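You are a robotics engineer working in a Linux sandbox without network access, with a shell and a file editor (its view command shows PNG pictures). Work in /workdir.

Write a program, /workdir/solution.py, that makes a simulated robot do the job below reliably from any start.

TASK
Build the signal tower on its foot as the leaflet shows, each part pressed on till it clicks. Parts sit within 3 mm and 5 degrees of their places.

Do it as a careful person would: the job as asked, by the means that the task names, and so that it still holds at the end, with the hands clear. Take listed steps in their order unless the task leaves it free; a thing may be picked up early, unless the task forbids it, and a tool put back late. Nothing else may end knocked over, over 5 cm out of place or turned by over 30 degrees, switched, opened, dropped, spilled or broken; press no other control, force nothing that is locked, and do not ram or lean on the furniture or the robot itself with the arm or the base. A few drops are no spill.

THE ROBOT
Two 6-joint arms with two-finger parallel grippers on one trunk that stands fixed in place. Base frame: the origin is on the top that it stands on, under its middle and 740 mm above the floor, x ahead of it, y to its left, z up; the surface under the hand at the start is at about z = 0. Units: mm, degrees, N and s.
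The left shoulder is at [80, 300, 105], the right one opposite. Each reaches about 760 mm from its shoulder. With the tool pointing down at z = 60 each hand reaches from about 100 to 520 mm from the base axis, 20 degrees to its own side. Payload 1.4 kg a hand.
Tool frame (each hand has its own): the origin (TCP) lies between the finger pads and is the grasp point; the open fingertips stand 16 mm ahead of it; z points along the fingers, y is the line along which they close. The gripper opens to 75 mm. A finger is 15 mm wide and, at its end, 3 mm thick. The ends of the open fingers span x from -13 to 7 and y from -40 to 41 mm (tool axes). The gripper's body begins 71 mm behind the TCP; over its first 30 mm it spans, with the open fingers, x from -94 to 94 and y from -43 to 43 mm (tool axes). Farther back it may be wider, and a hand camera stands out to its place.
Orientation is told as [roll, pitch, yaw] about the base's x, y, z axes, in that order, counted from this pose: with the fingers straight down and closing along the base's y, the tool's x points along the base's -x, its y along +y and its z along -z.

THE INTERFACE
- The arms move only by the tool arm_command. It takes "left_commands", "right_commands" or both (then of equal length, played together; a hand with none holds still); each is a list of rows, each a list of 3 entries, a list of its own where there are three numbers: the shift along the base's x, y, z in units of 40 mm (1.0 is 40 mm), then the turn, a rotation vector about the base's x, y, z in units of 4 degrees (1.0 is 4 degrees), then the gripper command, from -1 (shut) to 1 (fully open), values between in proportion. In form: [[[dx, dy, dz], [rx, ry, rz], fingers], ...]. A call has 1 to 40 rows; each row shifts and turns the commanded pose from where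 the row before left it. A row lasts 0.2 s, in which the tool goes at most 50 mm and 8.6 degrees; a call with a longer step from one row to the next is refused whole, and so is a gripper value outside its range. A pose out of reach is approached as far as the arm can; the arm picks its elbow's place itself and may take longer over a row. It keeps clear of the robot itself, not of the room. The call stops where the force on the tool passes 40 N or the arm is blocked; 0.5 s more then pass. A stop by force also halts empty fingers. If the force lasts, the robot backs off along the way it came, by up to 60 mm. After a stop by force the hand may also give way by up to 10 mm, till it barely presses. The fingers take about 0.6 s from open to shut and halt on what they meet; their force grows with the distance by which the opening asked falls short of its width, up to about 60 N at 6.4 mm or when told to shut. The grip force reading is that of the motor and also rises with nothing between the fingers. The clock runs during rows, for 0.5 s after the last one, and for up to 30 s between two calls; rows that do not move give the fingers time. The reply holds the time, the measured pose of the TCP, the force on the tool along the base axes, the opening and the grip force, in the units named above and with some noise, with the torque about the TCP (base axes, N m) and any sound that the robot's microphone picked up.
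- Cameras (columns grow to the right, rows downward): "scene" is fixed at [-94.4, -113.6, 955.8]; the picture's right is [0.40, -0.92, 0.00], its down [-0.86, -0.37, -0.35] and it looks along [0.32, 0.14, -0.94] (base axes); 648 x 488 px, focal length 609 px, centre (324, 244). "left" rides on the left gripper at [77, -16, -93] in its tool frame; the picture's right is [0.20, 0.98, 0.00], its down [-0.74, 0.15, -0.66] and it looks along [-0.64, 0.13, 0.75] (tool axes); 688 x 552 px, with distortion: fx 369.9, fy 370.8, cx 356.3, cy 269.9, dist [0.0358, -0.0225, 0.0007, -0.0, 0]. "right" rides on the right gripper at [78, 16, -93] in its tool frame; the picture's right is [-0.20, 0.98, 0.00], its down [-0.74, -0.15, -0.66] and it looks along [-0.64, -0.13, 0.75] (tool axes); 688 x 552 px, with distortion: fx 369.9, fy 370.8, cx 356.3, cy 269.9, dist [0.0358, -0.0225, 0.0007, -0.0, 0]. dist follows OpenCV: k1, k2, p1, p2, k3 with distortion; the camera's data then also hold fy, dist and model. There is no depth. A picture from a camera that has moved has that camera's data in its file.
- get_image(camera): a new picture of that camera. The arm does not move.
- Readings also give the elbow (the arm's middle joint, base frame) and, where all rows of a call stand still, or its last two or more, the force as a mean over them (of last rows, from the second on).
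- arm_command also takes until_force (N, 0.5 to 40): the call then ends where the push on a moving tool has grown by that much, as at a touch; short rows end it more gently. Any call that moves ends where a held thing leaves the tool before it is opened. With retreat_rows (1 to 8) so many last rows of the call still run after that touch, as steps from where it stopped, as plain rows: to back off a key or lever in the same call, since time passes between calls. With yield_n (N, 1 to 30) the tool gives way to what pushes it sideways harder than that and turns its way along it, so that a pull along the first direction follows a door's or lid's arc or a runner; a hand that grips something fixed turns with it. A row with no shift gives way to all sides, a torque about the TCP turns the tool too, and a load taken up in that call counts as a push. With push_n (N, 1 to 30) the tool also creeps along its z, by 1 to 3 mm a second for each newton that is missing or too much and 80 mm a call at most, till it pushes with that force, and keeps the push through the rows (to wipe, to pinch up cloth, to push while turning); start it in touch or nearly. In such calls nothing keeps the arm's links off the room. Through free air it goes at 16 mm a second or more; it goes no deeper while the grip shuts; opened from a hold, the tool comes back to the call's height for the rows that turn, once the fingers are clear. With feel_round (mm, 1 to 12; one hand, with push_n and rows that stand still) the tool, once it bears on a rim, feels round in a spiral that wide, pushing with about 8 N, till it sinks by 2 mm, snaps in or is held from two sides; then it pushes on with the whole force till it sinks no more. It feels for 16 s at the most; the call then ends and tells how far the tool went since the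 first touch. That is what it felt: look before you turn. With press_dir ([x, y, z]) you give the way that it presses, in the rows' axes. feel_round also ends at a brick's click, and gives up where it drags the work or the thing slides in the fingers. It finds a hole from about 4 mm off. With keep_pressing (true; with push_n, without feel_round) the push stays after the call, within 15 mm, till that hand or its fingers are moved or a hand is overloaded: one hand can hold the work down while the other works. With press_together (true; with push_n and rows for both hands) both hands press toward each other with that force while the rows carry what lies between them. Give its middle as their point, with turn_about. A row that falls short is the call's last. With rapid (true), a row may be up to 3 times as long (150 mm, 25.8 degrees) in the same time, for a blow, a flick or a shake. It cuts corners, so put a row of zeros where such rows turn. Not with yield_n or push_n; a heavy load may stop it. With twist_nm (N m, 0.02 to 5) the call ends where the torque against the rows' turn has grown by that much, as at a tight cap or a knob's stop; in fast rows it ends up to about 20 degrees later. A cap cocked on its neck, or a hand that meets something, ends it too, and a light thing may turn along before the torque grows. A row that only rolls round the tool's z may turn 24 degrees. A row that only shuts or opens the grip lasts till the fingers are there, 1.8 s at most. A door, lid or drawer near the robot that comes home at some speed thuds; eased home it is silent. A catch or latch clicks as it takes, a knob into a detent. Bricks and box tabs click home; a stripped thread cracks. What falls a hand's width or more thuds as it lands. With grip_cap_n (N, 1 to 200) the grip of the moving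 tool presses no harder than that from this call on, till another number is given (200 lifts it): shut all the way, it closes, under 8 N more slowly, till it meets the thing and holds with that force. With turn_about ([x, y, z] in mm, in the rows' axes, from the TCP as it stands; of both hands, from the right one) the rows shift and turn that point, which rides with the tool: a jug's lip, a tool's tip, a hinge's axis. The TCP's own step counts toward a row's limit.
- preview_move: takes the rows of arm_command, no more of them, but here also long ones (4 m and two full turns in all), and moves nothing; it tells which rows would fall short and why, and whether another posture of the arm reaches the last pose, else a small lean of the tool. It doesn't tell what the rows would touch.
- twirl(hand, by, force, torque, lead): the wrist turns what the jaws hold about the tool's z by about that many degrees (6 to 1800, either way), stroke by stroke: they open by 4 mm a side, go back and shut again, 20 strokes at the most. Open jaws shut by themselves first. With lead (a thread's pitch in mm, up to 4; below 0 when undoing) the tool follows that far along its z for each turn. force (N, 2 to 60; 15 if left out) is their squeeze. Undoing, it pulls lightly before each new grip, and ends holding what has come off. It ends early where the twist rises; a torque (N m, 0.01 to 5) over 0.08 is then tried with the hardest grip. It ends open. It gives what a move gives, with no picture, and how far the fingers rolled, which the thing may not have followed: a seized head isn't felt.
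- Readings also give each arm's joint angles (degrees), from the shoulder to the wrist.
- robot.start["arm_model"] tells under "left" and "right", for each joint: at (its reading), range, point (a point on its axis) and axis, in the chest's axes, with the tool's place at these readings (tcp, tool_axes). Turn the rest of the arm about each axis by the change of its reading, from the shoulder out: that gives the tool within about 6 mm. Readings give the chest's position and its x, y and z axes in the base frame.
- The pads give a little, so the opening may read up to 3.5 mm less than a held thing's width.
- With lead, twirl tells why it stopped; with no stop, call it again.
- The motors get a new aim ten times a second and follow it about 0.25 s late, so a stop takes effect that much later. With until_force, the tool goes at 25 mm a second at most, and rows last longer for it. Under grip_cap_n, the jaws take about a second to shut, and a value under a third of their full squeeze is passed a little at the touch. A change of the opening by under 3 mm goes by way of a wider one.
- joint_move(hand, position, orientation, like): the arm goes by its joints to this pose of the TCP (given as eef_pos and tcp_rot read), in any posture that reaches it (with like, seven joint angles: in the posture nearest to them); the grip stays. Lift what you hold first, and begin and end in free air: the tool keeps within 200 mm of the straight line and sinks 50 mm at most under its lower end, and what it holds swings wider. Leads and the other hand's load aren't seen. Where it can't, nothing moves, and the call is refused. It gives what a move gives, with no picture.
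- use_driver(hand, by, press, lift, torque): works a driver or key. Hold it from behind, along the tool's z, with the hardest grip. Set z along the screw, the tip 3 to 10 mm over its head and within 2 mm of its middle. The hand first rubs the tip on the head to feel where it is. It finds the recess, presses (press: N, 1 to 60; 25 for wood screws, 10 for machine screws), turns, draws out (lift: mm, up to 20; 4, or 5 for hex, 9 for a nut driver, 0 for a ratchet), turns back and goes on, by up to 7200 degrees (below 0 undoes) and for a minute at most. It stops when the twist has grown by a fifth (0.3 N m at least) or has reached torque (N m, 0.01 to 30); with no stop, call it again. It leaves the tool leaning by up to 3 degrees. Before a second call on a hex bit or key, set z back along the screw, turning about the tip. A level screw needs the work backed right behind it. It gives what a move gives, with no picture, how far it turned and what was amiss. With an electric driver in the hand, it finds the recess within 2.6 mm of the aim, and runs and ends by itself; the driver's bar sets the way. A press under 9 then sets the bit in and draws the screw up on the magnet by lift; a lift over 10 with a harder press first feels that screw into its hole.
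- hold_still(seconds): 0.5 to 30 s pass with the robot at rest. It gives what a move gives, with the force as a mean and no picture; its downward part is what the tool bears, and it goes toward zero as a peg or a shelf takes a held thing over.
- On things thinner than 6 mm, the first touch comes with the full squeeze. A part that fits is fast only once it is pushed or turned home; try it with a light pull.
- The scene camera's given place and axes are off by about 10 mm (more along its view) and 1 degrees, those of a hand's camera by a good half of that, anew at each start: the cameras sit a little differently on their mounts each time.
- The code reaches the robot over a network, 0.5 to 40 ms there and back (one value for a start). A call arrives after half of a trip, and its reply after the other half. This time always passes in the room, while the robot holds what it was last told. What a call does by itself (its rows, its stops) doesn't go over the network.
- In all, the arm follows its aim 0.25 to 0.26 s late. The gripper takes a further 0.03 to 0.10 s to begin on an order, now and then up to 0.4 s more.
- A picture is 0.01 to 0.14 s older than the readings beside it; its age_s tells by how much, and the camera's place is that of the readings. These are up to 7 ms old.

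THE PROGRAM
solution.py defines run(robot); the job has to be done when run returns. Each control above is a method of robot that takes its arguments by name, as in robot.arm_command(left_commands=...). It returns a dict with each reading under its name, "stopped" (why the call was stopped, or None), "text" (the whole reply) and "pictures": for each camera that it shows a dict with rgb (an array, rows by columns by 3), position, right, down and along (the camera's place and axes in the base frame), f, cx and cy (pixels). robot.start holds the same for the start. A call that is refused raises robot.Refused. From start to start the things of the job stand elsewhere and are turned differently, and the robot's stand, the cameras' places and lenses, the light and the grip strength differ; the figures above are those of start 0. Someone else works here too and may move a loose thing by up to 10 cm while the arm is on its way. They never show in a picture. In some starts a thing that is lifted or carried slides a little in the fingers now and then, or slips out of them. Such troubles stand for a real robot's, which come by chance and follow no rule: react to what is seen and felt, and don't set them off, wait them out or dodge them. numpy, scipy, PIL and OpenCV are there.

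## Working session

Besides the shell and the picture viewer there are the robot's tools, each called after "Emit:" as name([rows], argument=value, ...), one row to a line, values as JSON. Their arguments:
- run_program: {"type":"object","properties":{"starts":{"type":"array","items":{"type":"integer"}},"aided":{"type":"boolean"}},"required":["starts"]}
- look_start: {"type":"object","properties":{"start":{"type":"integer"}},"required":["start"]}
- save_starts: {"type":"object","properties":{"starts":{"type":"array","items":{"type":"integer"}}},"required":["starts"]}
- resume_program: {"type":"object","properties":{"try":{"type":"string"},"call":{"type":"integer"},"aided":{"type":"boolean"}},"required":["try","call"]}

Start 0 reads:
time_s: 0.0
left_eef_pos: [397.0, 297.6, 132.0]
left_tcp_rot: [-0.3, 0.2, 0.3]
left_force: [-1.0, 0.4, -0.4]
left_moment: [0.02, -0.03, 0.0]
left_finger_gap: 74.9
left_grasp_force: 0.1
left_joint angles: [0.2, 24.9, 0.0, 72.5, 82.8, 89.7, 0.5]
left_elbow: [190.9, 299.0, 344.1]
right_eef_pos: [397.6, -297.3, 131.0]
right_tcp_rot: [0.3, 0.0, -0.5]
right_force: [-0.1, 0.0, 0.4]
right_moment: [0.02, 0.0, 0.03]
right_finger_gap: 74.9
right_grasp_force: 0.0
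right_joint angles: [0.2, 24.8, 0.0, 72.9, 82.3, 89.7, 0.7]
right_elbow: [191.0, -299.1, 345.1]
chest position: [0.0, -0.0, 105.0]
chest axes: [[1.0, 0.0, 0.0], [0.0, 1.0, 0.0], [0.0, 0.0, 1.0]]
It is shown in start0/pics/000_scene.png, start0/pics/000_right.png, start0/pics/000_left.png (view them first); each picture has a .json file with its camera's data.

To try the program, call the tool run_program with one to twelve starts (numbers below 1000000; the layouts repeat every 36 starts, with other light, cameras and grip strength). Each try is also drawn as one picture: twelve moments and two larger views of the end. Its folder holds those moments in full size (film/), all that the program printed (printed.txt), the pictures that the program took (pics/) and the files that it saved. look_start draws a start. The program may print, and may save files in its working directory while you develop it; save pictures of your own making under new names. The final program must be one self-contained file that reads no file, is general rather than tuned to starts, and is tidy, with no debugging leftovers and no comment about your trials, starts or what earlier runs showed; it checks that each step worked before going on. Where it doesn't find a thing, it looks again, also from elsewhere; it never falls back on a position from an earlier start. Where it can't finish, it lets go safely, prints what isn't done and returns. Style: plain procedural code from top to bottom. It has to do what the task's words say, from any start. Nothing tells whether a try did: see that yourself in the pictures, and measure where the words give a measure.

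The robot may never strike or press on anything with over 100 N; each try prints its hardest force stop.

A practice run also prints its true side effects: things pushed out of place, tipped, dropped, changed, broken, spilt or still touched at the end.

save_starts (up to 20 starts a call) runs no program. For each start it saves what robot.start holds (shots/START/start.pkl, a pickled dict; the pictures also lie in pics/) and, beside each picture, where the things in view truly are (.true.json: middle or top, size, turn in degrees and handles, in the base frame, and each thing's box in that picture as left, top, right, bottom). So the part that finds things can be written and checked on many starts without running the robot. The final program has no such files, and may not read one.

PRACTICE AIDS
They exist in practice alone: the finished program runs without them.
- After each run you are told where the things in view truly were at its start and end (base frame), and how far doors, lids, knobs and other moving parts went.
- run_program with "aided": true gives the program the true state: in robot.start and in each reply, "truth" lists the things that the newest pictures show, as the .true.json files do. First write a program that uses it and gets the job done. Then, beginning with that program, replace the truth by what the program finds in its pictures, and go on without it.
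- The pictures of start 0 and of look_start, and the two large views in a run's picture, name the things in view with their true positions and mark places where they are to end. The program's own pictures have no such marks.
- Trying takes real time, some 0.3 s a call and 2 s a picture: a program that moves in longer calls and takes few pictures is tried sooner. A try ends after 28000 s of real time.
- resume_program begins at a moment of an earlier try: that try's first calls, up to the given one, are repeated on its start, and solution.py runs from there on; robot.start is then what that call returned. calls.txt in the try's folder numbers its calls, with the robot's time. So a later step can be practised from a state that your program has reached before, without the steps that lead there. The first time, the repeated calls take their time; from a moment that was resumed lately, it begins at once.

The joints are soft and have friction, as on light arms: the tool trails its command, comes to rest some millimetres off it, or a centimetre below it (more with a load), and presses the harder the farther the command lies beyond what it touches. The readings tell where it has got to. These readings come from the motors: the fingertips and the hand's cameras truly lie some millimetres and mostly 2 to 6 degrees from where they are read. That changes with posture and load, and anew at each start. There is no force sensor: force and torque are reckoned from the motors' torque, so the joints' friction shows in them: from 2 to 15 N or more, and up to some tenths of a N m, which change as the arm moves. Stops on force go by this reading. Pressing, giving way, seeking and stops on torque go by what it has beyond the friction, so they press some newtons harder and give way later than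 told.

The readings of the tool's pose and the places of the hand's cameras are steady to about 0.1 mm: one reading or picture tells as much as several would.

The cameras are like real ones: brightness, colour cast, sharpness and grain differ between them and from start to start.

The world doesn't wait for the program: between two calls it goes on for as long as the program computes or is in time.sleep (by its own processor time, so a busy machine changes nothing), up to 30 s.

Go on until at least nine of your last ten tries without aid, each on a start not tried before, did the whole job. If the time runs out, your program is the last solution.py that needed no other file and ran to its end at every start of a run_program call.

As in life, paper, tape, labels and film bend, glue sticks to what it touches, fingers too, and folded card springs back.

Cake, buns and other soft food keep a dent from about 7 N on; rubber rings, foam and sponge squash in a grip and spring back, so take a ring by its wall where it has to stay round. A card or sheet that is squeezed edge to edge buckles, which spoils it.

```bash
cd /workdir; ls -laR . | head -50; cat start0/pics/*.json; nproc; python3 -c "import cv2, scipy, numpy; print(cv2.__version__, scipy.__version__, numpy.__version__)"; pip list 2>/dev/null
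```

```text
.:
total 16
drwxr-xr-x  4 agent agent 4096 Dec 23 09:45 .
drwxr-xr-x 22 root  root  4096 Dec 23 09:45 ..
drwxr-xr-x  2 agent agent 4096 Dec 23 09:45 pics
drwxr-xr-x  3 agent agent 4096 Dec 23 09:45 start0

./pics:
total 8
drwxr-xr-x 2 agent agent 4096 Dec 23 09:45 .
drwxr-xr-x 4 agent agent 4096 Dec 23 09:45 ..

./start0:
total 12
drwxr-xr-x 3 agent agent 4096 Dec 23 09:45 .
drwxr-xr-x 4 agent agent 4096 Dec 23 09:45 ..
drwxr-xr-x 2 agent agent 4096 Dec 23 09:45 pics

./start0/pics:
total 1248
drwxr-xr-x 2 agent agent   4096 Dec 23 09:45 .
drwxr-xr-x 3 agent agent   4096 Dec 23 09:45 ..
-rw-r--r-- 1 agent agent    272 Jan  1  1970 000_left.json
-rw-r--r-- 1 agent agent 384104 Jan  1  1970 000_left.png
-rw-r--r-- 1 agent agent    273 Jan  1  1970 000_right.json
-rw-r--r-- 1 agent agent 453497 Jan  1  1970 000_right.png
-rw-r--r-- 1 agent agent    194 Jan  1  1970 000_scene.json
-rw-r--r-- 1 agent agent 416509 Jan  1  1970 000_scene.png
{"position": [319.3, 282.1, 226.8], "right": [-0.2091, 0.9779, -0.0038], "down": [0.7404, 0.1608, 0.6526], "along": [0.6387, 0.1336, -0.7577], "f": 369.9, "cx": 356.3, "cy": 269.9, "fy": 370.8, "dist": [0.0358, -0.0225, 0.0007, -0.0, 0], "model": "radial", "age_s": 0.041}{"position": [320.0, -280.7, 224.4], "right": [0.2098, 0.9777, 0.0044], "down": [0.7378, -0.1613, 0.6554], "along": [0.6415, -0.1343, -0.7553], "f": 369.9, "cx": 356.3, "cy": 269.9, "fy": 370.8, "dist": [0.0358, -0.0225, 0.0007, -0.0, 0], "model": "radial", "age_s": 0.035}{"position": [-94.4, -113.6, 955.8], "right": [0.3952, -0.9186, 0.0], "down": [-0.862, -0.3708, -0.3456], "along": [0.3175, 0.1366, -0.9384], "f": 609.0, "cx": 324.0, "cy": 244.0, "age_s": 0.07}2
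4.12.0 1.16.1 2.3.5
```

View /workdir/start0/pics/000_scene.png

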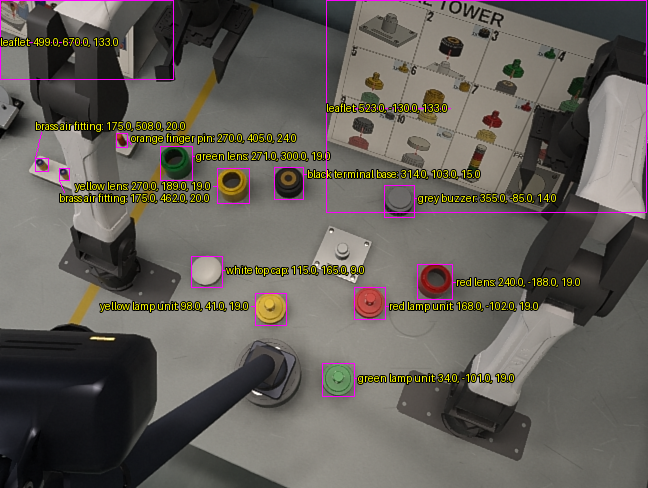

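View /workdir/start0/pics/000_right.png

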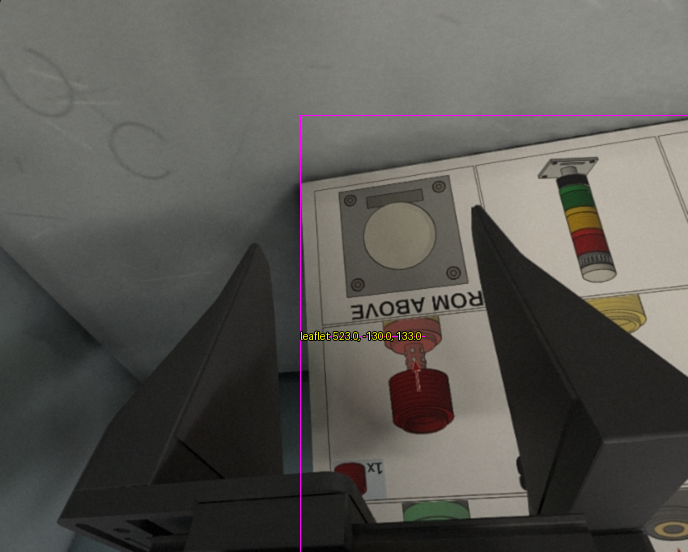

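View /workdir/start0/pics/000_left.png

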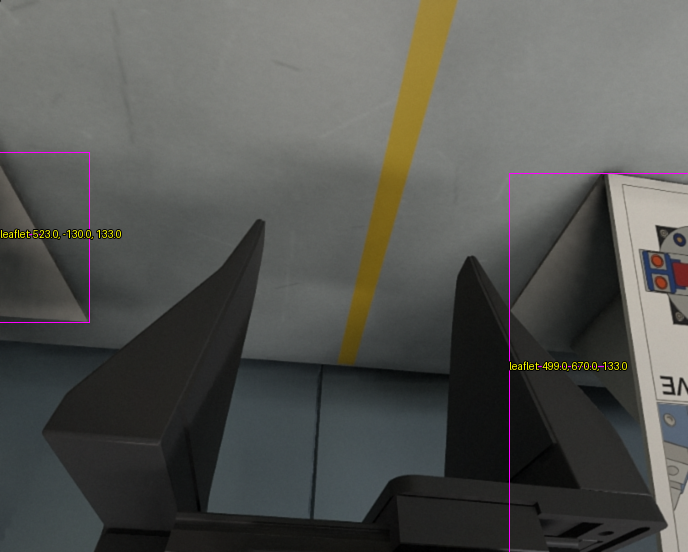

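Emit:
save_starts(starts=[0,1,2,3,4,5,6,7,8,9,10,11,12,13,14,15,16,17,18,19])

```text
shots/0: start.pkl, pics/000_scene.true.json, pics/000_right.true.json, pics/000_left.true.json
shots/1: start.pkl, pics/000_scene.true.json, pics/000_right.true.json, pics/000_left.true.json
shots/2: start.pkl, pics/000_scene.true.json, pics/000_right.true.json, pics/000_left.true.json
shots/3: start.pkl, pics/000_scene.true.json, pics/000_right.true.json, pics/000_left.true.json
shots/4: start.pkl, pics/000_scene.true.json, pics/000_right.true.json, pics/000_left.true.json
shots/5: start.pkl, pics/000_scene.true.json, pics/000_right.true.json, pics/000_left.true.json
shots/6: start.pkl, pics/000_scene.true.json, pics/000_right.true.json, pics/000_left.true.json
shots/7: start.pkl, pics/000_scene.true.json, pics/000_right.true.json, pics/000_left.true.json
shots/8: start.pkl, pics/000_scene.true.json, pics/000_right.true.json, pics/000_left.true.json
shots/9: start.pkl, pics/000_scene.true.json, pics/000_right.true.json, pics/000_left.true.json
shots/10: start.pkl, pics/000_scene.true.json, pics/000_right.true.json, pics/000_left.true.json
shots/11: start.pkl, pics/000_scene.true.json, pics/000_right.true.json, pics/000_left.true.json
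shots/12: start.pkl, pics/000_scene.true.json, pics/000_right.true.json, pics/000_left.true.json
shots/13: start.pkl, pics/000_scene.true.json, pics/000_right.true.json, pics/000_left.true.json
shots/14: start.pkl, pics/000_scene.true.json, pics/000_right.true.json, pics/000_left.true.json
shots/15: start.pkl, pics/000_scene.true.json, pics/000_right.true.json, pics/000_left.true.json
shots/16: start.pkl, pics/000_scene.true.json, pics/000_right.true.json, pics/000_left.true.json
shots/17: start.pkl, pics/000_scene.true.json, pics/000_right.true.json, pics/000_left.true.json
shots/18: start.pkl, pics/000_scene.true.json, pics/000_right.true.json, pics/000_left.true.json
shots/19: start.pkl, pics/000_scene.true.json, pics/000_right.true.json, pics/000_left.true.json
```

Emit:
look_start(start=1)

```text
time_s: 0.0
left_eef_pos: [399.1, 297.2, 117.7]
left_tcp_rot: [-0.3, -0.4, 0.2]
left_force: [0.3, -0.8, 0.4]
left_moment: [-0.01, -0.02, 0.0]
left_finger_gap: 74.9
left_grasp_force: 0.1
left_joint angles: [0.3, 24.6, 0.0, 76.2, 78.8, 89.7, 0.5]
left_elbow: [190.0, 299.0, 345.1]
right_eef_pos: [398.2, -297.4, 131.3]
right_tcp_rot: [0.3, 0.0, -0.4]
right_force: [-0.8, 0.3, -0.1]
right_moment: [0.02, -0.03, 0.01]
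right_finger_gap: 74.9
right_grasp_force: 0.1
right_joint angles: [0.2, 24.9, 0.0, 72.7, 82.4, 89.7, 0.6]
right_elbow: [190.9, -299.1, 345.1]
chest position: [0.0, 0.1, 104.9]
chest axes: [[1.0, 0.0, 0.0], [0.0, 1.0, 0.0], [0.0, 0.0, 1.0]]
pictures: runs/002_start1/pics/000_scene.png, runs/002_start1/pics/000_right.png, runs/002_start1/pics/000_left.png
```

Emit:
save_starts(starts=[20,21,22,23,24,25,26,27,28,29,30,31,32,33,34,35])

```text
shots/20: start.pkl, pics/000_scene.true.json, pics/000_right.true.json, pics/000_left.true.json
shots/21: start.pkl, pics/000_scene.true.json, pics/000_right.true.json, pics/000_left.true.json
shots/22: start.pkl, pics/000_scene.true.json, pics/000_right.true.json, pics/000_left.true.json
shots/23: start.pkl, pics/000_scene.true.json, pics/000_right.true.json, pics/000_left.true.json
shots/24: start.pkl, pics/000_scene.true.json, pics/000_right.true.json, pics/000_left.true.json
shots/25: start.pkl, pics/000_scene.true.json, pics/000_right.true.json, pics/000_left.true.json
shots/26: start.pkl, pics/000_scene.true.json, pics/000_right.true.json, pics/000_left.true.json
shots/27: start.pkl, pics/000_scene.true.json, pics/000_right.true.json, pics/000_left.true.json
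shots/28: start.pkl, pics/000_scene.true.json, pics/000_right.true.json, pics/000_left.true.json
shots/29: start.pkl, pics/000_scene.true.json, pics/000_right.true.json, pics/000_left.true.json
shots/30: start.pkl, pics/000_scene.true.json, pics/000_right.true.json, pics/000_left.true.json
shots/31: start.pkl, pics/000_scene.true.json, pics/000_right.true.json, pics/000_left.true.json
shots/32: start.pkl, pics/000_scene.true.json, pics/000_right.true.json, pics/000_left.true.json
shots/33: start.pkl, pics/000_scene.true.json, pics/000_right.true.json, pics/000_left.true.json
shots/34: start.pkl, pics/000_scene.true.json, pics/000_right.true.json, pics/000_left.true.json
shots/35: start.pkl, pics/000_scene.true.json, pics/000_right.true.json, pics/000_left.true.json
```

```bash
cd /workdir; ls shots/0 shots/0/pics; cat shots/0/pics/000_scene.true.json; echo; python3 -c "
import pickle
s=pickle.load(open('shots/0/start.pkl','rb'))
for k,v in s.items():
    if k=='pictures':
        for c,p in v.items(): print(c,{a:(b if a!='rgb' else b.shape) for a,b in p.items()})
    else: print(k,v)
"
```

```text
shots/0:
pics
start.pkl

shots/0/pics:
000_left.json
000_left.png
000_left.true.json
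000_right.json
000_right.png
000_right.true.json
000_scene.json
000_scene.png
000_scene.true.json
{"time_s": 0.0, "things": [{"name": "black terminal base", "centre": [314.0, 103.0, 15.0], "size": [50.0, 50.0, 29.0], "yaw": 6.0, "tilt": 0, "foot_top_z": [0.0, 29.0], "box": [274, 167, 303, 199]}, {"name": "green lamp unit", "centre": [34.0, -101.0, 19.0], "size": [50.0, 50.0, 38.0], "yaw": -60.0, "tilt": 0, "foot_top_z": [0.0, 38.0], "box": [322, 363, 354, 396]}, {"name": "green lens", "centre": [271.0, 300.0, 19.0], "size": [50.0, 50.0, 37.0], "yaw": -11.0, "tilt": 0, "foot_top_z": [0.0, 37.0], "box": [160, 146, 192, 180]}, {"name": "yellow lamp unit", "centre": [98.0, 41.0, 19.0], "size": [50.0, 50.0, 38.0], "yaw": 122.0, "tilt": 0, "foot_top_z": [0.0, 38.0], "box": [255, 293, 286, 325]}, {"name": "yellow lens", "centre": [270.0, 189.0, 19.0], "size": [50.0, 50.0, 37.0], "yaw": 150.0, "tilt": 0, "foot_top_z": [0.0, 37.0], "box": [217, 168, 249, 203]}, {"name": "red lamp unit", "centre": [168.0, -102.0, 19.0], "size": [50.0, 50.0, 38.0], "yaw": 132.0, "tilt": 0, "foot_top_z": [0.0, 38.0], "box": [354, 287, 385, 319]}, {"name": "red lens", "centre": [240.0, -188.0, 19.0], "size": [50.0, 50.0, 37.0], "yaw": 45.0, "tilt": 0, "foot_top_z": [0.0, 37.0], "box": [417, 264, 452, 299]}, {"name": "grey buzzer", "centre": [355.0, -85.0, 14.0], "size": [50.0, 50.0, 27.0], "yaw": -179.0, "tilt": 0, "foot_top_z": [0.0, 27.0], "box": [384, 185, 414, 217]}, {"name": "white top cap", "centre": [115.0, 165.0, 9.0], "size": [50.0, 50.0, 17.0], "yaw": 162.0, "tilt": 0, "foot_top_z": [0.0, 17.0], "box": [191, 256, 222, 287]}, {"name": "orange finger pin", "centre": [270.0, 405.0, 24.0], "size": [13.0, 13.0, 37.0], "yaw": -90.0, "tilt": 0, "foot_top_z": [5.0, 42.0], "box": [116, 133, 127, 147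]}, {"name": "leaflet", "centre": [523.0, -130.0, 133.0], "size": [420.0, 193.0, 265.0], "yaw": -88.0, "tilt": 0, "foot_top_z": [0.0, 265.0], "box": [326, 0, 646, 212]}, {"name": "brass air fitting", "centre": [175.0, 462.0, 20.0], "size": [14.0, 14.0, 30.0], "yaw": -90.0, "tilt": 0, "foot_top_z": [5.0, 36.0], "box": [59, 168, 69, 180]}, {"name": "brass air fitting", "centre": [175.0, 508.0, 20.0], "size": [14.0, 14.0, 30.0], "yaw": -90.0, "tilt": 0, "foot_top_z": [5.0, 36.0], "box": [35, 158, 48, 171]}, {"name": "leaflet", "centre": [499.0, 670.0, 133.0], "size": [420.0, 193.0, 265.0], "yaw": -90.0, "tilt": 0, "foot_top_z": [0.0, 265.0], "box": [0, 0, 173, 79]}]}
stopped None
text time_s: 0.0
left_eef_pos: [397.0, 297.6, 132.0]
left_tcp_rot: [-0.3, 0.2, 0.3]
left_force: [-1.0, 0.4, -0.4]
left_moment: [0.02, -0.03, 0.0]
left_finger_gap: 74.9
left_grasp_force: 0.1
left_joint angles: [0.2, 24.9, 0.0, 72.5, 82.8, 89.7, 0.5]
left_elbow: [190.9, 299.0, 344.1]
right_eef_pos: [397.6, -297.3, 131.0]
right_tcp_rot: [0.3, 0.0, -0.5]
right_force: [-0.1, 0.0, 0.4]
right_moment: [0.02, 0.0, 0.03]
right_finger_gap: 74.9
right_grasp_force: 0.0
right_joint angles: [0.2, 24.8, 0.0, 72.9, 82.3, 89.7, 0.7]
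right_elbow: [191.0, -299.1, 345.1]
chest position: [0.0, -0.0, 105.0]
chest axes: [[1.0, 0.0, 0.0], [0.0, 1.0, 0.0], [0.0, 0.0, 1.0]]
time_s 0.0
left_eef_pos [397.0, 297.6, 132.0]
left_tcp_rot [-0.3, 0.2, 0.3]
left_force [-1.0, 0.4, -0.4]
left_moment [0.02, -0.03, 0.0]
left_finger_gap 74.9
left_grasp_force 0.1
left_joint angles [0.2, 24.9, 0.0, 72.5, 82.8, 89.7, 0.5]
left_elbow [190.9, 299.0, 344.1]
right_eef_pos [397.6, -297.3, 131.0]
right_tcp_rot [0.3, 0.0, -0.5]
right_force [-0.1, 0.0, 0.4]
right_moment [0.02, 0.0, 0.03]
right_finger_gap 74.9
right_grasp_force 0.0
right_joint angles [0.2, 24.8, 0.0, 72.9, 82.3, 89.7, 0.7]
right_elbow [191.0, -299.1, 345.1]
chest position [0.0, -0.0, 105.0]
chest axes [[1.0, 0.0, 0.0], [0.0, 1.0, 0.0], [0.0, 0.0, 1.0]]
scene {'position': array([ -94.4, -113.6,  955.8]), 'right': array([ 0.3952, -0.9186,  0.    ]), 'down': array([-0.862 , -0.3708, -0.3456]), 'along': array([ 0.3175,  0.1366, -0.9384]), 'f': 609.0, 'cx': 324.0, 'cy': 244.0, 'age_s': 0.07, 'rgb': (488, 648, 3)}
right {'position': array([ 320. , -280.7,  224.4]), 'right': array([0.2098, 0.9777, 0.0044]), 'down': array([ 0.7378, -0.1613,  0.6554]), 'along': array([ 0.6415, -0.1343, -0.7553]), 'f': 369.9, 'cx': 356.3, 'cy': 269.9, 'fy': 370.8, 'dist': array([ 0.0358, -0.0225,  0.0007, -0.    ,  0.    ]), 'model': 'radial', 'age_s': 0.035, 'rgb': (552, 688, 3)}
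left {'position': array([319.3, 282.1, 226.8]), 'right': array([-0.2091,  0.9779, -0.0038]), 'down': array([0.7404, 0.1608, 0.6526]), 'along': array([ 0.6387,  0.1336, -0.7577]), 'f': 369.9, 'cx': 356.3, 'cy': 269.9, 'fy': 370.8, 'dist': array([ 0.0358, -0.0225,  0.0007, -0.    ,  0.    ]), 'model': 'radial', 'age_s': 0.041, 'rgb': (552, 688, 3)}
arm_model {'left': {'at': [0.22, 24.92, 0.0, 72.52, 82.75, 89.75, 0.53], 'range': [[-148.0, 173.0], [-88.0, 118.0], [0.0, 0.0], [2.0, 175.0], [-88.0, 88.0], [2.0, 178.0], [-118.0, 118.0]], 'point': [[60.0, 300.0, -40.9], [80.0, 299.9, 0.0], [80.0, 299.9, 0.0], [191.2, 299.5, 239.5], [441.9, 298.5, 267.2], [481.2, 298.4, 193.1], [441.6, 298.4, 157.9]], 'axis': [[0.0, 0.0, -1.0], [0.0038, 1.0, 0.0], [0.0, 0.0, 0.0], [0.0038, 1.0, 0.0], [0.0038, 1.0, 0.0], [1.0, -0.0038, -0.0034], [0.0034, 0.0044, 1.0]], 'slides': [False, False, False, False, False, False, False], 'tcp': [397.1, 297.6, 27.1], 'tool_axes': [[-1.0, -0.0055, 0.0034], [-0.0055, 1.0, -0.0044], [-0.0034, -0.0044, -1.0]]}, 'right': {'at': [0.22, 24.82, 0.0, 72.87, 82.3, 89.72, 0.67], 'range': [[-148.0, 173.0], [-88.0, 118.0], [0.0, 0.0], [2.0, 175.0], [-88.0, 88.0], [2.0, 178.0], [-118.0, 118.0]], 'point': [[60.0, -300.0, -40.9], [80.0, -299.9, 0.0], [80.0, -299.9, 0.0], [190.8, -299.5, 239.7], [441.6, -298.5, 266.3], [481.2, -298.4, 192.4], [441.7, -298.4, 157.0]], 'axis': [[0.0, 0.0, 1.0], [-0.0038, 1.0, 0.0], [0.0, 0.0, 0.0], [-0.0038, 1.0, 0.0], [-0.0038, 1.0, 0.0], [-1.0, -0.0038, -0.0002], [0.0002, 0.0049, -1.0]], 'slides': [False, False, False, False, False, False, False], 'tcp': [397.7, -297.4, 26.0], 'tool_axes': [[-1.0, 0.008, -0.0002], [0.008, 1.0, 0.0049], [0.0002, 0.0049, -1.0]]}}
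```

View /workdir/runs/002_start1/pics/000_scene.png

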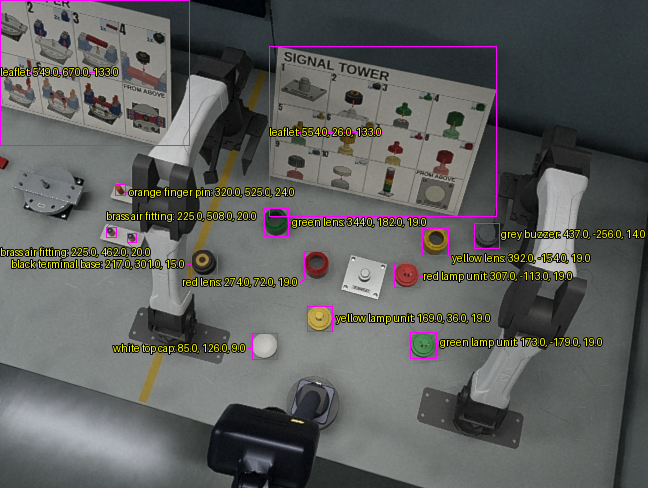

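```bash
cd /workdir; mkdir -p dev; cat > dev/sheet.py <<'E'
import cv2, numpy as np, sys
for k in range(4):
    ims=[]
    for s in range(k*9,k*9+9):
        im=cv2.imread(f'shots/{s}/pics/000_scene.png')
        cv2.putText(im,str(s),(5,25),0,0.9,(0,255,255),2)
        ims.append(cv2.resize(im,(648,488)))
    cv2.imwrite(f'dev/sheet{k}.png',np.vstack([np.hstack(ims[i*3:i*3+3]) for i in range(3)]))
E
python3 dev/sheet.py; python3 -c "
import json,pickle
for s in range(36):
    t=json.load(open(f'shots/{s}/pics/000_scene.true.json'))['things']
    p=pickle.load(open(f'shots/{s}/start.pkl','rb'))
    print(s,p['pictures']['scene']['position'],p['pictures']['scene']['f'],p['pictures']['scene']['rgb'].shape,p['pictures']['left']['f'],p['left_eef_pos'],p['right_eef_pos'])
    print('   ',' '.join(f\"{x['name'].replace(' ','')[:7]}{x['centre'][0]:.0f},{x['centre'][1]:.0f}\" for x in t if x['size'][0]==50 or x['name']=='leaflet'))
"
```

```text
0 [ -94.4 -113.6  955.8] 609.0 (488, 648, 3) 369.9 [397.0, 297.6, 132.0] [397.6, -297.3, 131.0]
    blackte314,103 greenla34,-101 greenle271,300 yellowl98,41 yellowl270,189 redlamp168,-102 redlens240,-188 greybuz355,-85 whiteto115,165 leaflet523,-130 leaflet499,670
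1 [-136.4  -63.5 1347.1] 670.4 (488, 648, 3) 369.9 [399.1, 297.2, 117.7] [398.2, -297.4, 131.3]
    blackte217,301 greenla173,-179 greenle344,182 yellowl169,36 yellowl392,-154 redlamp307,-113 redlens274,72 greybuz437,-256 whiteto85,126 leaflet554,26 leaflet549,670
2 [ -27.6   98.2 1009.1] 460.9 (488, 648, 3) 369.9 [400.1, 297.2, 115.9] [398.3, -297.8, 131.1]
    blackte123,161 greenle340,26 yellowl115,-82 yellowl198,-213 redlamp394,-81 redlens351,-343 greybuz322,-213 whiteto350,144 leaflet579,-86 leaflet549,570
3 [-93.7 185.3 968.2] 610.0 (488, 648, 3) 369.9 [399.6, 297.5, 120.4] [399.5, -298.0, 131.1]
    blackte389,149 greenla371,-104 greenle121,-110 yellowl195,292 yellowl119,6 redlamp264,35 redlens319,-339 greybuz331,-229 whiteto204,151 leaflet575,-94
4 [ -53.9  -27.2 1009.6] 544.5 (488, 648, 3) 369.9 [398.9, 297.6, 124.8] [398.9, -297.8, 131.1]
    blackte412,-47 greenla308,-236 greenle201,42 yellowl305,74 yellowl156,-53 redlamp267,-36 redlens136,-223 greybuz332,-361 whiteto341,178 leaflet580,-152 leaflet549,570
5 [  39.1 -107.3  978.4] 574.8 (488, 648, 3) 369.9 [399.5, 296.8, 120.6] [398.7, -297.5, 130.9]
    blackte376,-176 greenla102,-157 greenle258,295 yellowl227,145 yellowl392,-90 redlamp175,-20 redlens179,-105 greybuz234,-201 whiteto420,128 leaflet587,-67 leaflet549,670
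6 [ -77.5   37.7 1032.1] 623.5 (488, 648, 3) 369.9 [399.1, 297.4, 122.9] [400.0, -297.5, 130.8]
    blackte367,41 greenla313,-193 greenle246,60 yellowl315,161 yellowl239,-276 redlamp390,-64 redlens146,-176 greybuz433,-329 whiteto179,181 leaflet585,-92 leaflet549,620
7 [-920.7 1269.2 1498.4] 670.4 (488, 648, 3) 369.9 [398.3, 297.3, 137.2] [306.7, -297.6, 130.9]
    blackte182,-24 greenla179,-210 greenle7,102 yellowl388,259 yellowl436,160 redlamp256,84 redlens98,-111 greybuz289,-166 whiteto273,233 leaflet481,-120
8 [  4.   94.9 991.7] 574.7 (488, 648, 3) 369.9 [398.5, 297.0, 133.1] [399.4, -297.5, 131.0]
    blackte222,-343 greenla312,-338 greenle361,-233 yellowl324,144 yellowl234,-22 redlamp391,-141 redlens135,-125 greybuz245,-253 whiteto379,14 leaflet581,-104 leaflet549,570
9 [-143.   -33.8 1015.8] 562.2 (488, 648, 3) 369.9 [398.9, 297.8, 132.0] [399.0, -297.8, 131.0]
    blackte149,4 greenla293,50 greenle399,150 yellowl263,209 yellowl255,-479 redlamp262,-237 redlens318,-329 greybuz146,-209 whiteto202,99 leaflet567,-177 leaflet549,570
10 [-81.2  24.1 995.5] 670.4 (488, 648, 3) 369.9 [399.5, 297.1, 118.6] [398.4, -297.4, 131.2]
    blackte237,-36 greenla135,-150 greenle315,173 yellowl227,50 yellowl369,-74 redlamp170,173 redlens340,-226 greybuz204,-260 whiteto350,70 leaflet562,-196 leaflet549,570
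11 [  25.5 -151.7 1036.9] 647.0 (488, 648, 3) 369.9 [398.7, 297.1, 132.4] [399.2, -297.5, 131.2]
    blackte302,76 greenla230,-413 greenle182,146 yellowl376,112 yellowl293,-29 redlamp188,-265 redlens194,-20 greybuz303,-262 whiteto67,-82 leaflet528,-74 leaflet499,570
12 [-7.0000e-01 -1.0680e+02  1.0412e+03] 643.6 (488, 648, 3) 369.9 [398.5, 297.1, 131.9] [399.1, -297.7, 131.1]
    blackte185,224 greenla137,-241 greenle-1,141 yellowl279,221 yellowl350,-174 redlamp118,-34 redlens261,-203 greybuz104,-120 whiteto280,83 leaflet528,-24 leaflet499,620
13 [  32.8  -42.9 1017.5] 509.9 (488, 648, 3) 369.9 [398.4, 297.9, 132.3] [398.8, -297.4, 130.8]
    blackte380,-162 greenla213,-334 greenle232,68 yellowl372,275 yellowl116,35 redlamp408,16 redlens235,-151 greybuz290,-235 whiteto131,123 leaflet563,-11 leaflet549,670
14 [-39.9 -73.8 963.8] 591.3 (488, 648, 3) 369.9 [398.5, 297.2, 131.5] [399.3, -297.4, 131.1]
    blackte260,-123 greenla155,-251 greenle173,250 yellowl175,110 yellowl353,35 redlamp350,-52 redlens245,-243 greybuz338,-223 whiteto116,-110 leaflet522,-85 leaflet499,670
15 [ 93.4  63.3 968. ] 532.2 (488, 648, 3) 369.9 [397.8, 297.2, 137.8] [399.2, -297.5, 131.1]
    blackte250,88 greenla382,-82 greenle315,-168 yellowl181,174 yellowl190,-22 redlamp100,-117 redlens358,151 greybuz395,-203 whiteto148,251 leaflet576,-21 leaflet549,670
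16 [-59.2  45.3 993.9] 537.5 (488, 648, 3) 369.9 [399.4, 297.3, 119.2] [397.4, -297.0, 131.1]
    blackte138,214 greenla194,60 greenle282,147 yellowl428,94 yellowl106,-53 redlamp336,62 redlens106,-130 greybuz214,-118 whiteto447,236 leaflet588,-40 leaflet549,670
17 [101.4  83.8 989.2] 475.8 (488, 648, 3) 369.9 [398.6, 297.4, 133.9] [398.1, -297.7, 131.1]
    blackte137,-4 greenla210,-141 greenle138,137 yellowl418,241 yellowl285,-292 redlamp292,157 redlens353,-166 greybuz317,79 whiteto405,-9 leaflet584,7 leaflet549,670
18 [-220.9  581.6  599.9] 670.4 (488, 648, 3) 369.9 [398.5, 297.4, 133.3] [307.9, -297.6, 130.8]
    blackte244,297 greenla-18,-177 greenle170,77 yellowl390,209 yellowl293,24 redlamp88,75 redlens288,-196 greybuz162,-249 whiteto163,-143 leaflet454,-107 leaflet449,670
19 [-127.2  -36.8  967.5] 573.2 (488, 648, 3) 369.9 [399.8, 297.4, 110.2] [399.1, -298.0, 131.0]
    blackte245,-140 greenla265,-312 greenle105,126 yellowl381,0 yellowl348,138 redlamp371,-171 redlens156,-208 greybuz113,-60 whiteto238,167 leaflet576,15 leaflet549,670
20 [  49.1   24.6 1005.4] 449.8 (488, 648, 3) 369.9 [399.0, 297.3, 125.4] [399.2, -297.0, 131.1]
    blackte229,83 greenla255,-315 greenle354,260 yellowl196,298 yellowl252,-133 redlamp326,79 redlens139,-148 greybuz377,-41 whiteto172,-41 leaflet536,33 leaflet549,670
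21 [-128.1   87.1 1013.2] 670.4 (488, 648, 3) 369.9 [398.1, 297.1, 132.5] [398.1, -297.5, 131.1]
    blackte323,-216 greenla182,-248 greenle380,-83 yellowl276,290 yellowl236,-103 redlamp383,128 redlens88,-82 greybuz333,-333 whiteto192,102 leaflet549,-32 leaflet549,670
22 [   1.7   24.3 1033. ] 627.3 (488, 648, 3) 369.9 [396.9, 297.4, 132.7] [399.1, -297.4, 130.9]
    blackte331,123 greenla187,-315 greenle151,-173 yellowl104,93 yellowl396,46 redlamp60,-105 redlens383,-197 greybuz291,-321 whiteto296,-26 leaflet570,-158 leaflet549,570
23 [  59.6  103.8 1012.8] 635.2 (488, 648, 3) 369.9 [398.9, 297.0, 129.7] [398.9, -297.6, 130.9]
    blackte227,-53 greenla169,-258 greenle278,63 yellowl99,164 yellowl297,-338 redlamp368,-28 redlens124,-79 greybuz294,-261 whiteto169,-165 leaflet549,570 leaflet559,0
24 [ -91.4 -256.5 1304.2] 670.4 (488, 648, 3) 369.9 [397.2, 298.0, 121.9] [400.0, -297.6, 130.6]
    blackte252,230 greenla147,-86 greenle352,386 yellowl153,241 yellowl349,-132 redlamp375,293 redlens224,-241 greybuz269,-88 leaflet560,152
25 [   5.9  114.4 1046.2] 612.0 (488, 648, 3) 369.9 [398.8, 297.1, 131.3] [397.7, -297.7, 131.1]
    blackte230,88 greenla193,-374 greenle174,-210 yellowl30,104 yellowl297,-279 redlamp380,-240 redlens334,50 greybuz378,-407 whiteto372,-66 leaflet537,-126 leaflet549,570
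26 [-136.7  -86.1 1028.1] 670.4 (488, 648, 3) 369.9 [399.1, 296.8, 126.0] [398.5, -298.0, 131.0]
    blackte374,41 greenla170,-306 greenle172,150 yellowl211,-92 yellowl367,-157 redlamp256,7 redlens176,-214 greybuz358,-260 whiteto174,21 leaflet529,-263 leaflet549,570
27 [-100.2   61.6  958.3] 541.8 (488, 648, 3) 369.9 [398.6, 297.8, 133.4] [398.5, -297.5, 131.1]
    blackte221,67 greenla374,-271 greenle455,257 yellowl264,172 yellowl161,184 redlamp433,-27 redlens261,-191 greybuz96,-140 whiteto195,-91 leaflet592,-35 leaflet549,670
28 [-158.7  187.  1237.3] 670.4 (488, 648, 3) 369.9 [397.5, 296.6, 131.8] [399.2, -297.6, 130.9]
    blackte389,22 greenla295,-275 greenle326,151 yellowl285,231 yellowl220,-43 redlamp106,12 redlens385,-208 greybuz127,-95 whiteto252,95 leaflet549,570 leaflet575,-22
29 [  39.  -113.8  957.9] 587.9 (488, 648, 3) 369.9 [397.0, 297.3, 132.0] [398.2, -297.6, 131.5]
    blackte401,-77 greenla379,48 greenle178,-15 yellowl414,149 yellowl331,-223 redlamp327,222 redlens255,-122 greybuz249,-275 whiteto338,136 leaflet573,-20 leaflet549,670
30 [ 98.5 108.1 964.3] 470.7 (488, 648, 3) 369.9 [398.9, 296.9, 131.5] [399.6, -297.5, 130.9]
    blackte219,56 greenla207,-94 greenle204,205 yellowl345,94 yellowl272,-188 redlamp292,188 redlens385,-58 greybuz285,-289 whiteto100,-23 leaflet582,-7 leaflet549,670
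31 [-207.5 -470.3  888.4] 580.3 (488, 648, 3) 369.9 [396.7, 297.1, 132.2] [399.1, -297.5, 131.0]
    blackte219,12 greenla283,-290 greenle121,85 yellowl178,-239 yellowl378,-115 redlamp341,125 redlens331,4 greybuz331,-379 whiteto300,206 leaflet543,-242
32 [  56.8  -43.1 1032.6] 484.6 (488, 648, 3) 369.9 [399.2, 297.4, 124.7] [397.4, -297.2, 129.9]
    blackte100,-99 greenla353,-219 greenle176,190 yellowl348,188 yellowl422,-46 redlamp204,370 redlens241,-122 greybuz313,62 whiteto191,11 leaflet572,14 leaflet549,670
33 [-100.4  689.3 1094.3] 670.4 (488, 648, 3) 369.9 [398.4, 297.2, 132.0] [399.3, -297.5, 130.9]
    blackte368,109 greenla218,-216 greenle327,-61 yellowl241,246 yellowl145,17 redlamp-35,116 redlens133,-89 greybuz224,-119 whiteto112,175 leaflet526,-37 leaflet499,670
34 [ -83.1  -45.7 1077.1] 505.4 (488, 648, 3) 369.9 [398.9, 297.7, 132.0] [398.6, -297.6, 131.3]
    blackte55,475 greenla135,17 greenle203,222 yellowl174,337 yellowl333,36 redlamp214,-62 redlens167,-172 greybuz353,157 whiteto348,249 leaflet526,172
35 [  26.5 -110.9 1008.3] 588.4 (488, 648, 3) 369.9 [398.2, 296.9, 132.1] [399.3, -298.4, 131.1]
    blackte274,-48 greenla108,-134 greenle94,54 yellowl173,326 yellowl185,56 redlamp308,320 redlens398,-127 greybuz227,-204 whiteto352,217 leaflet586,90
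```

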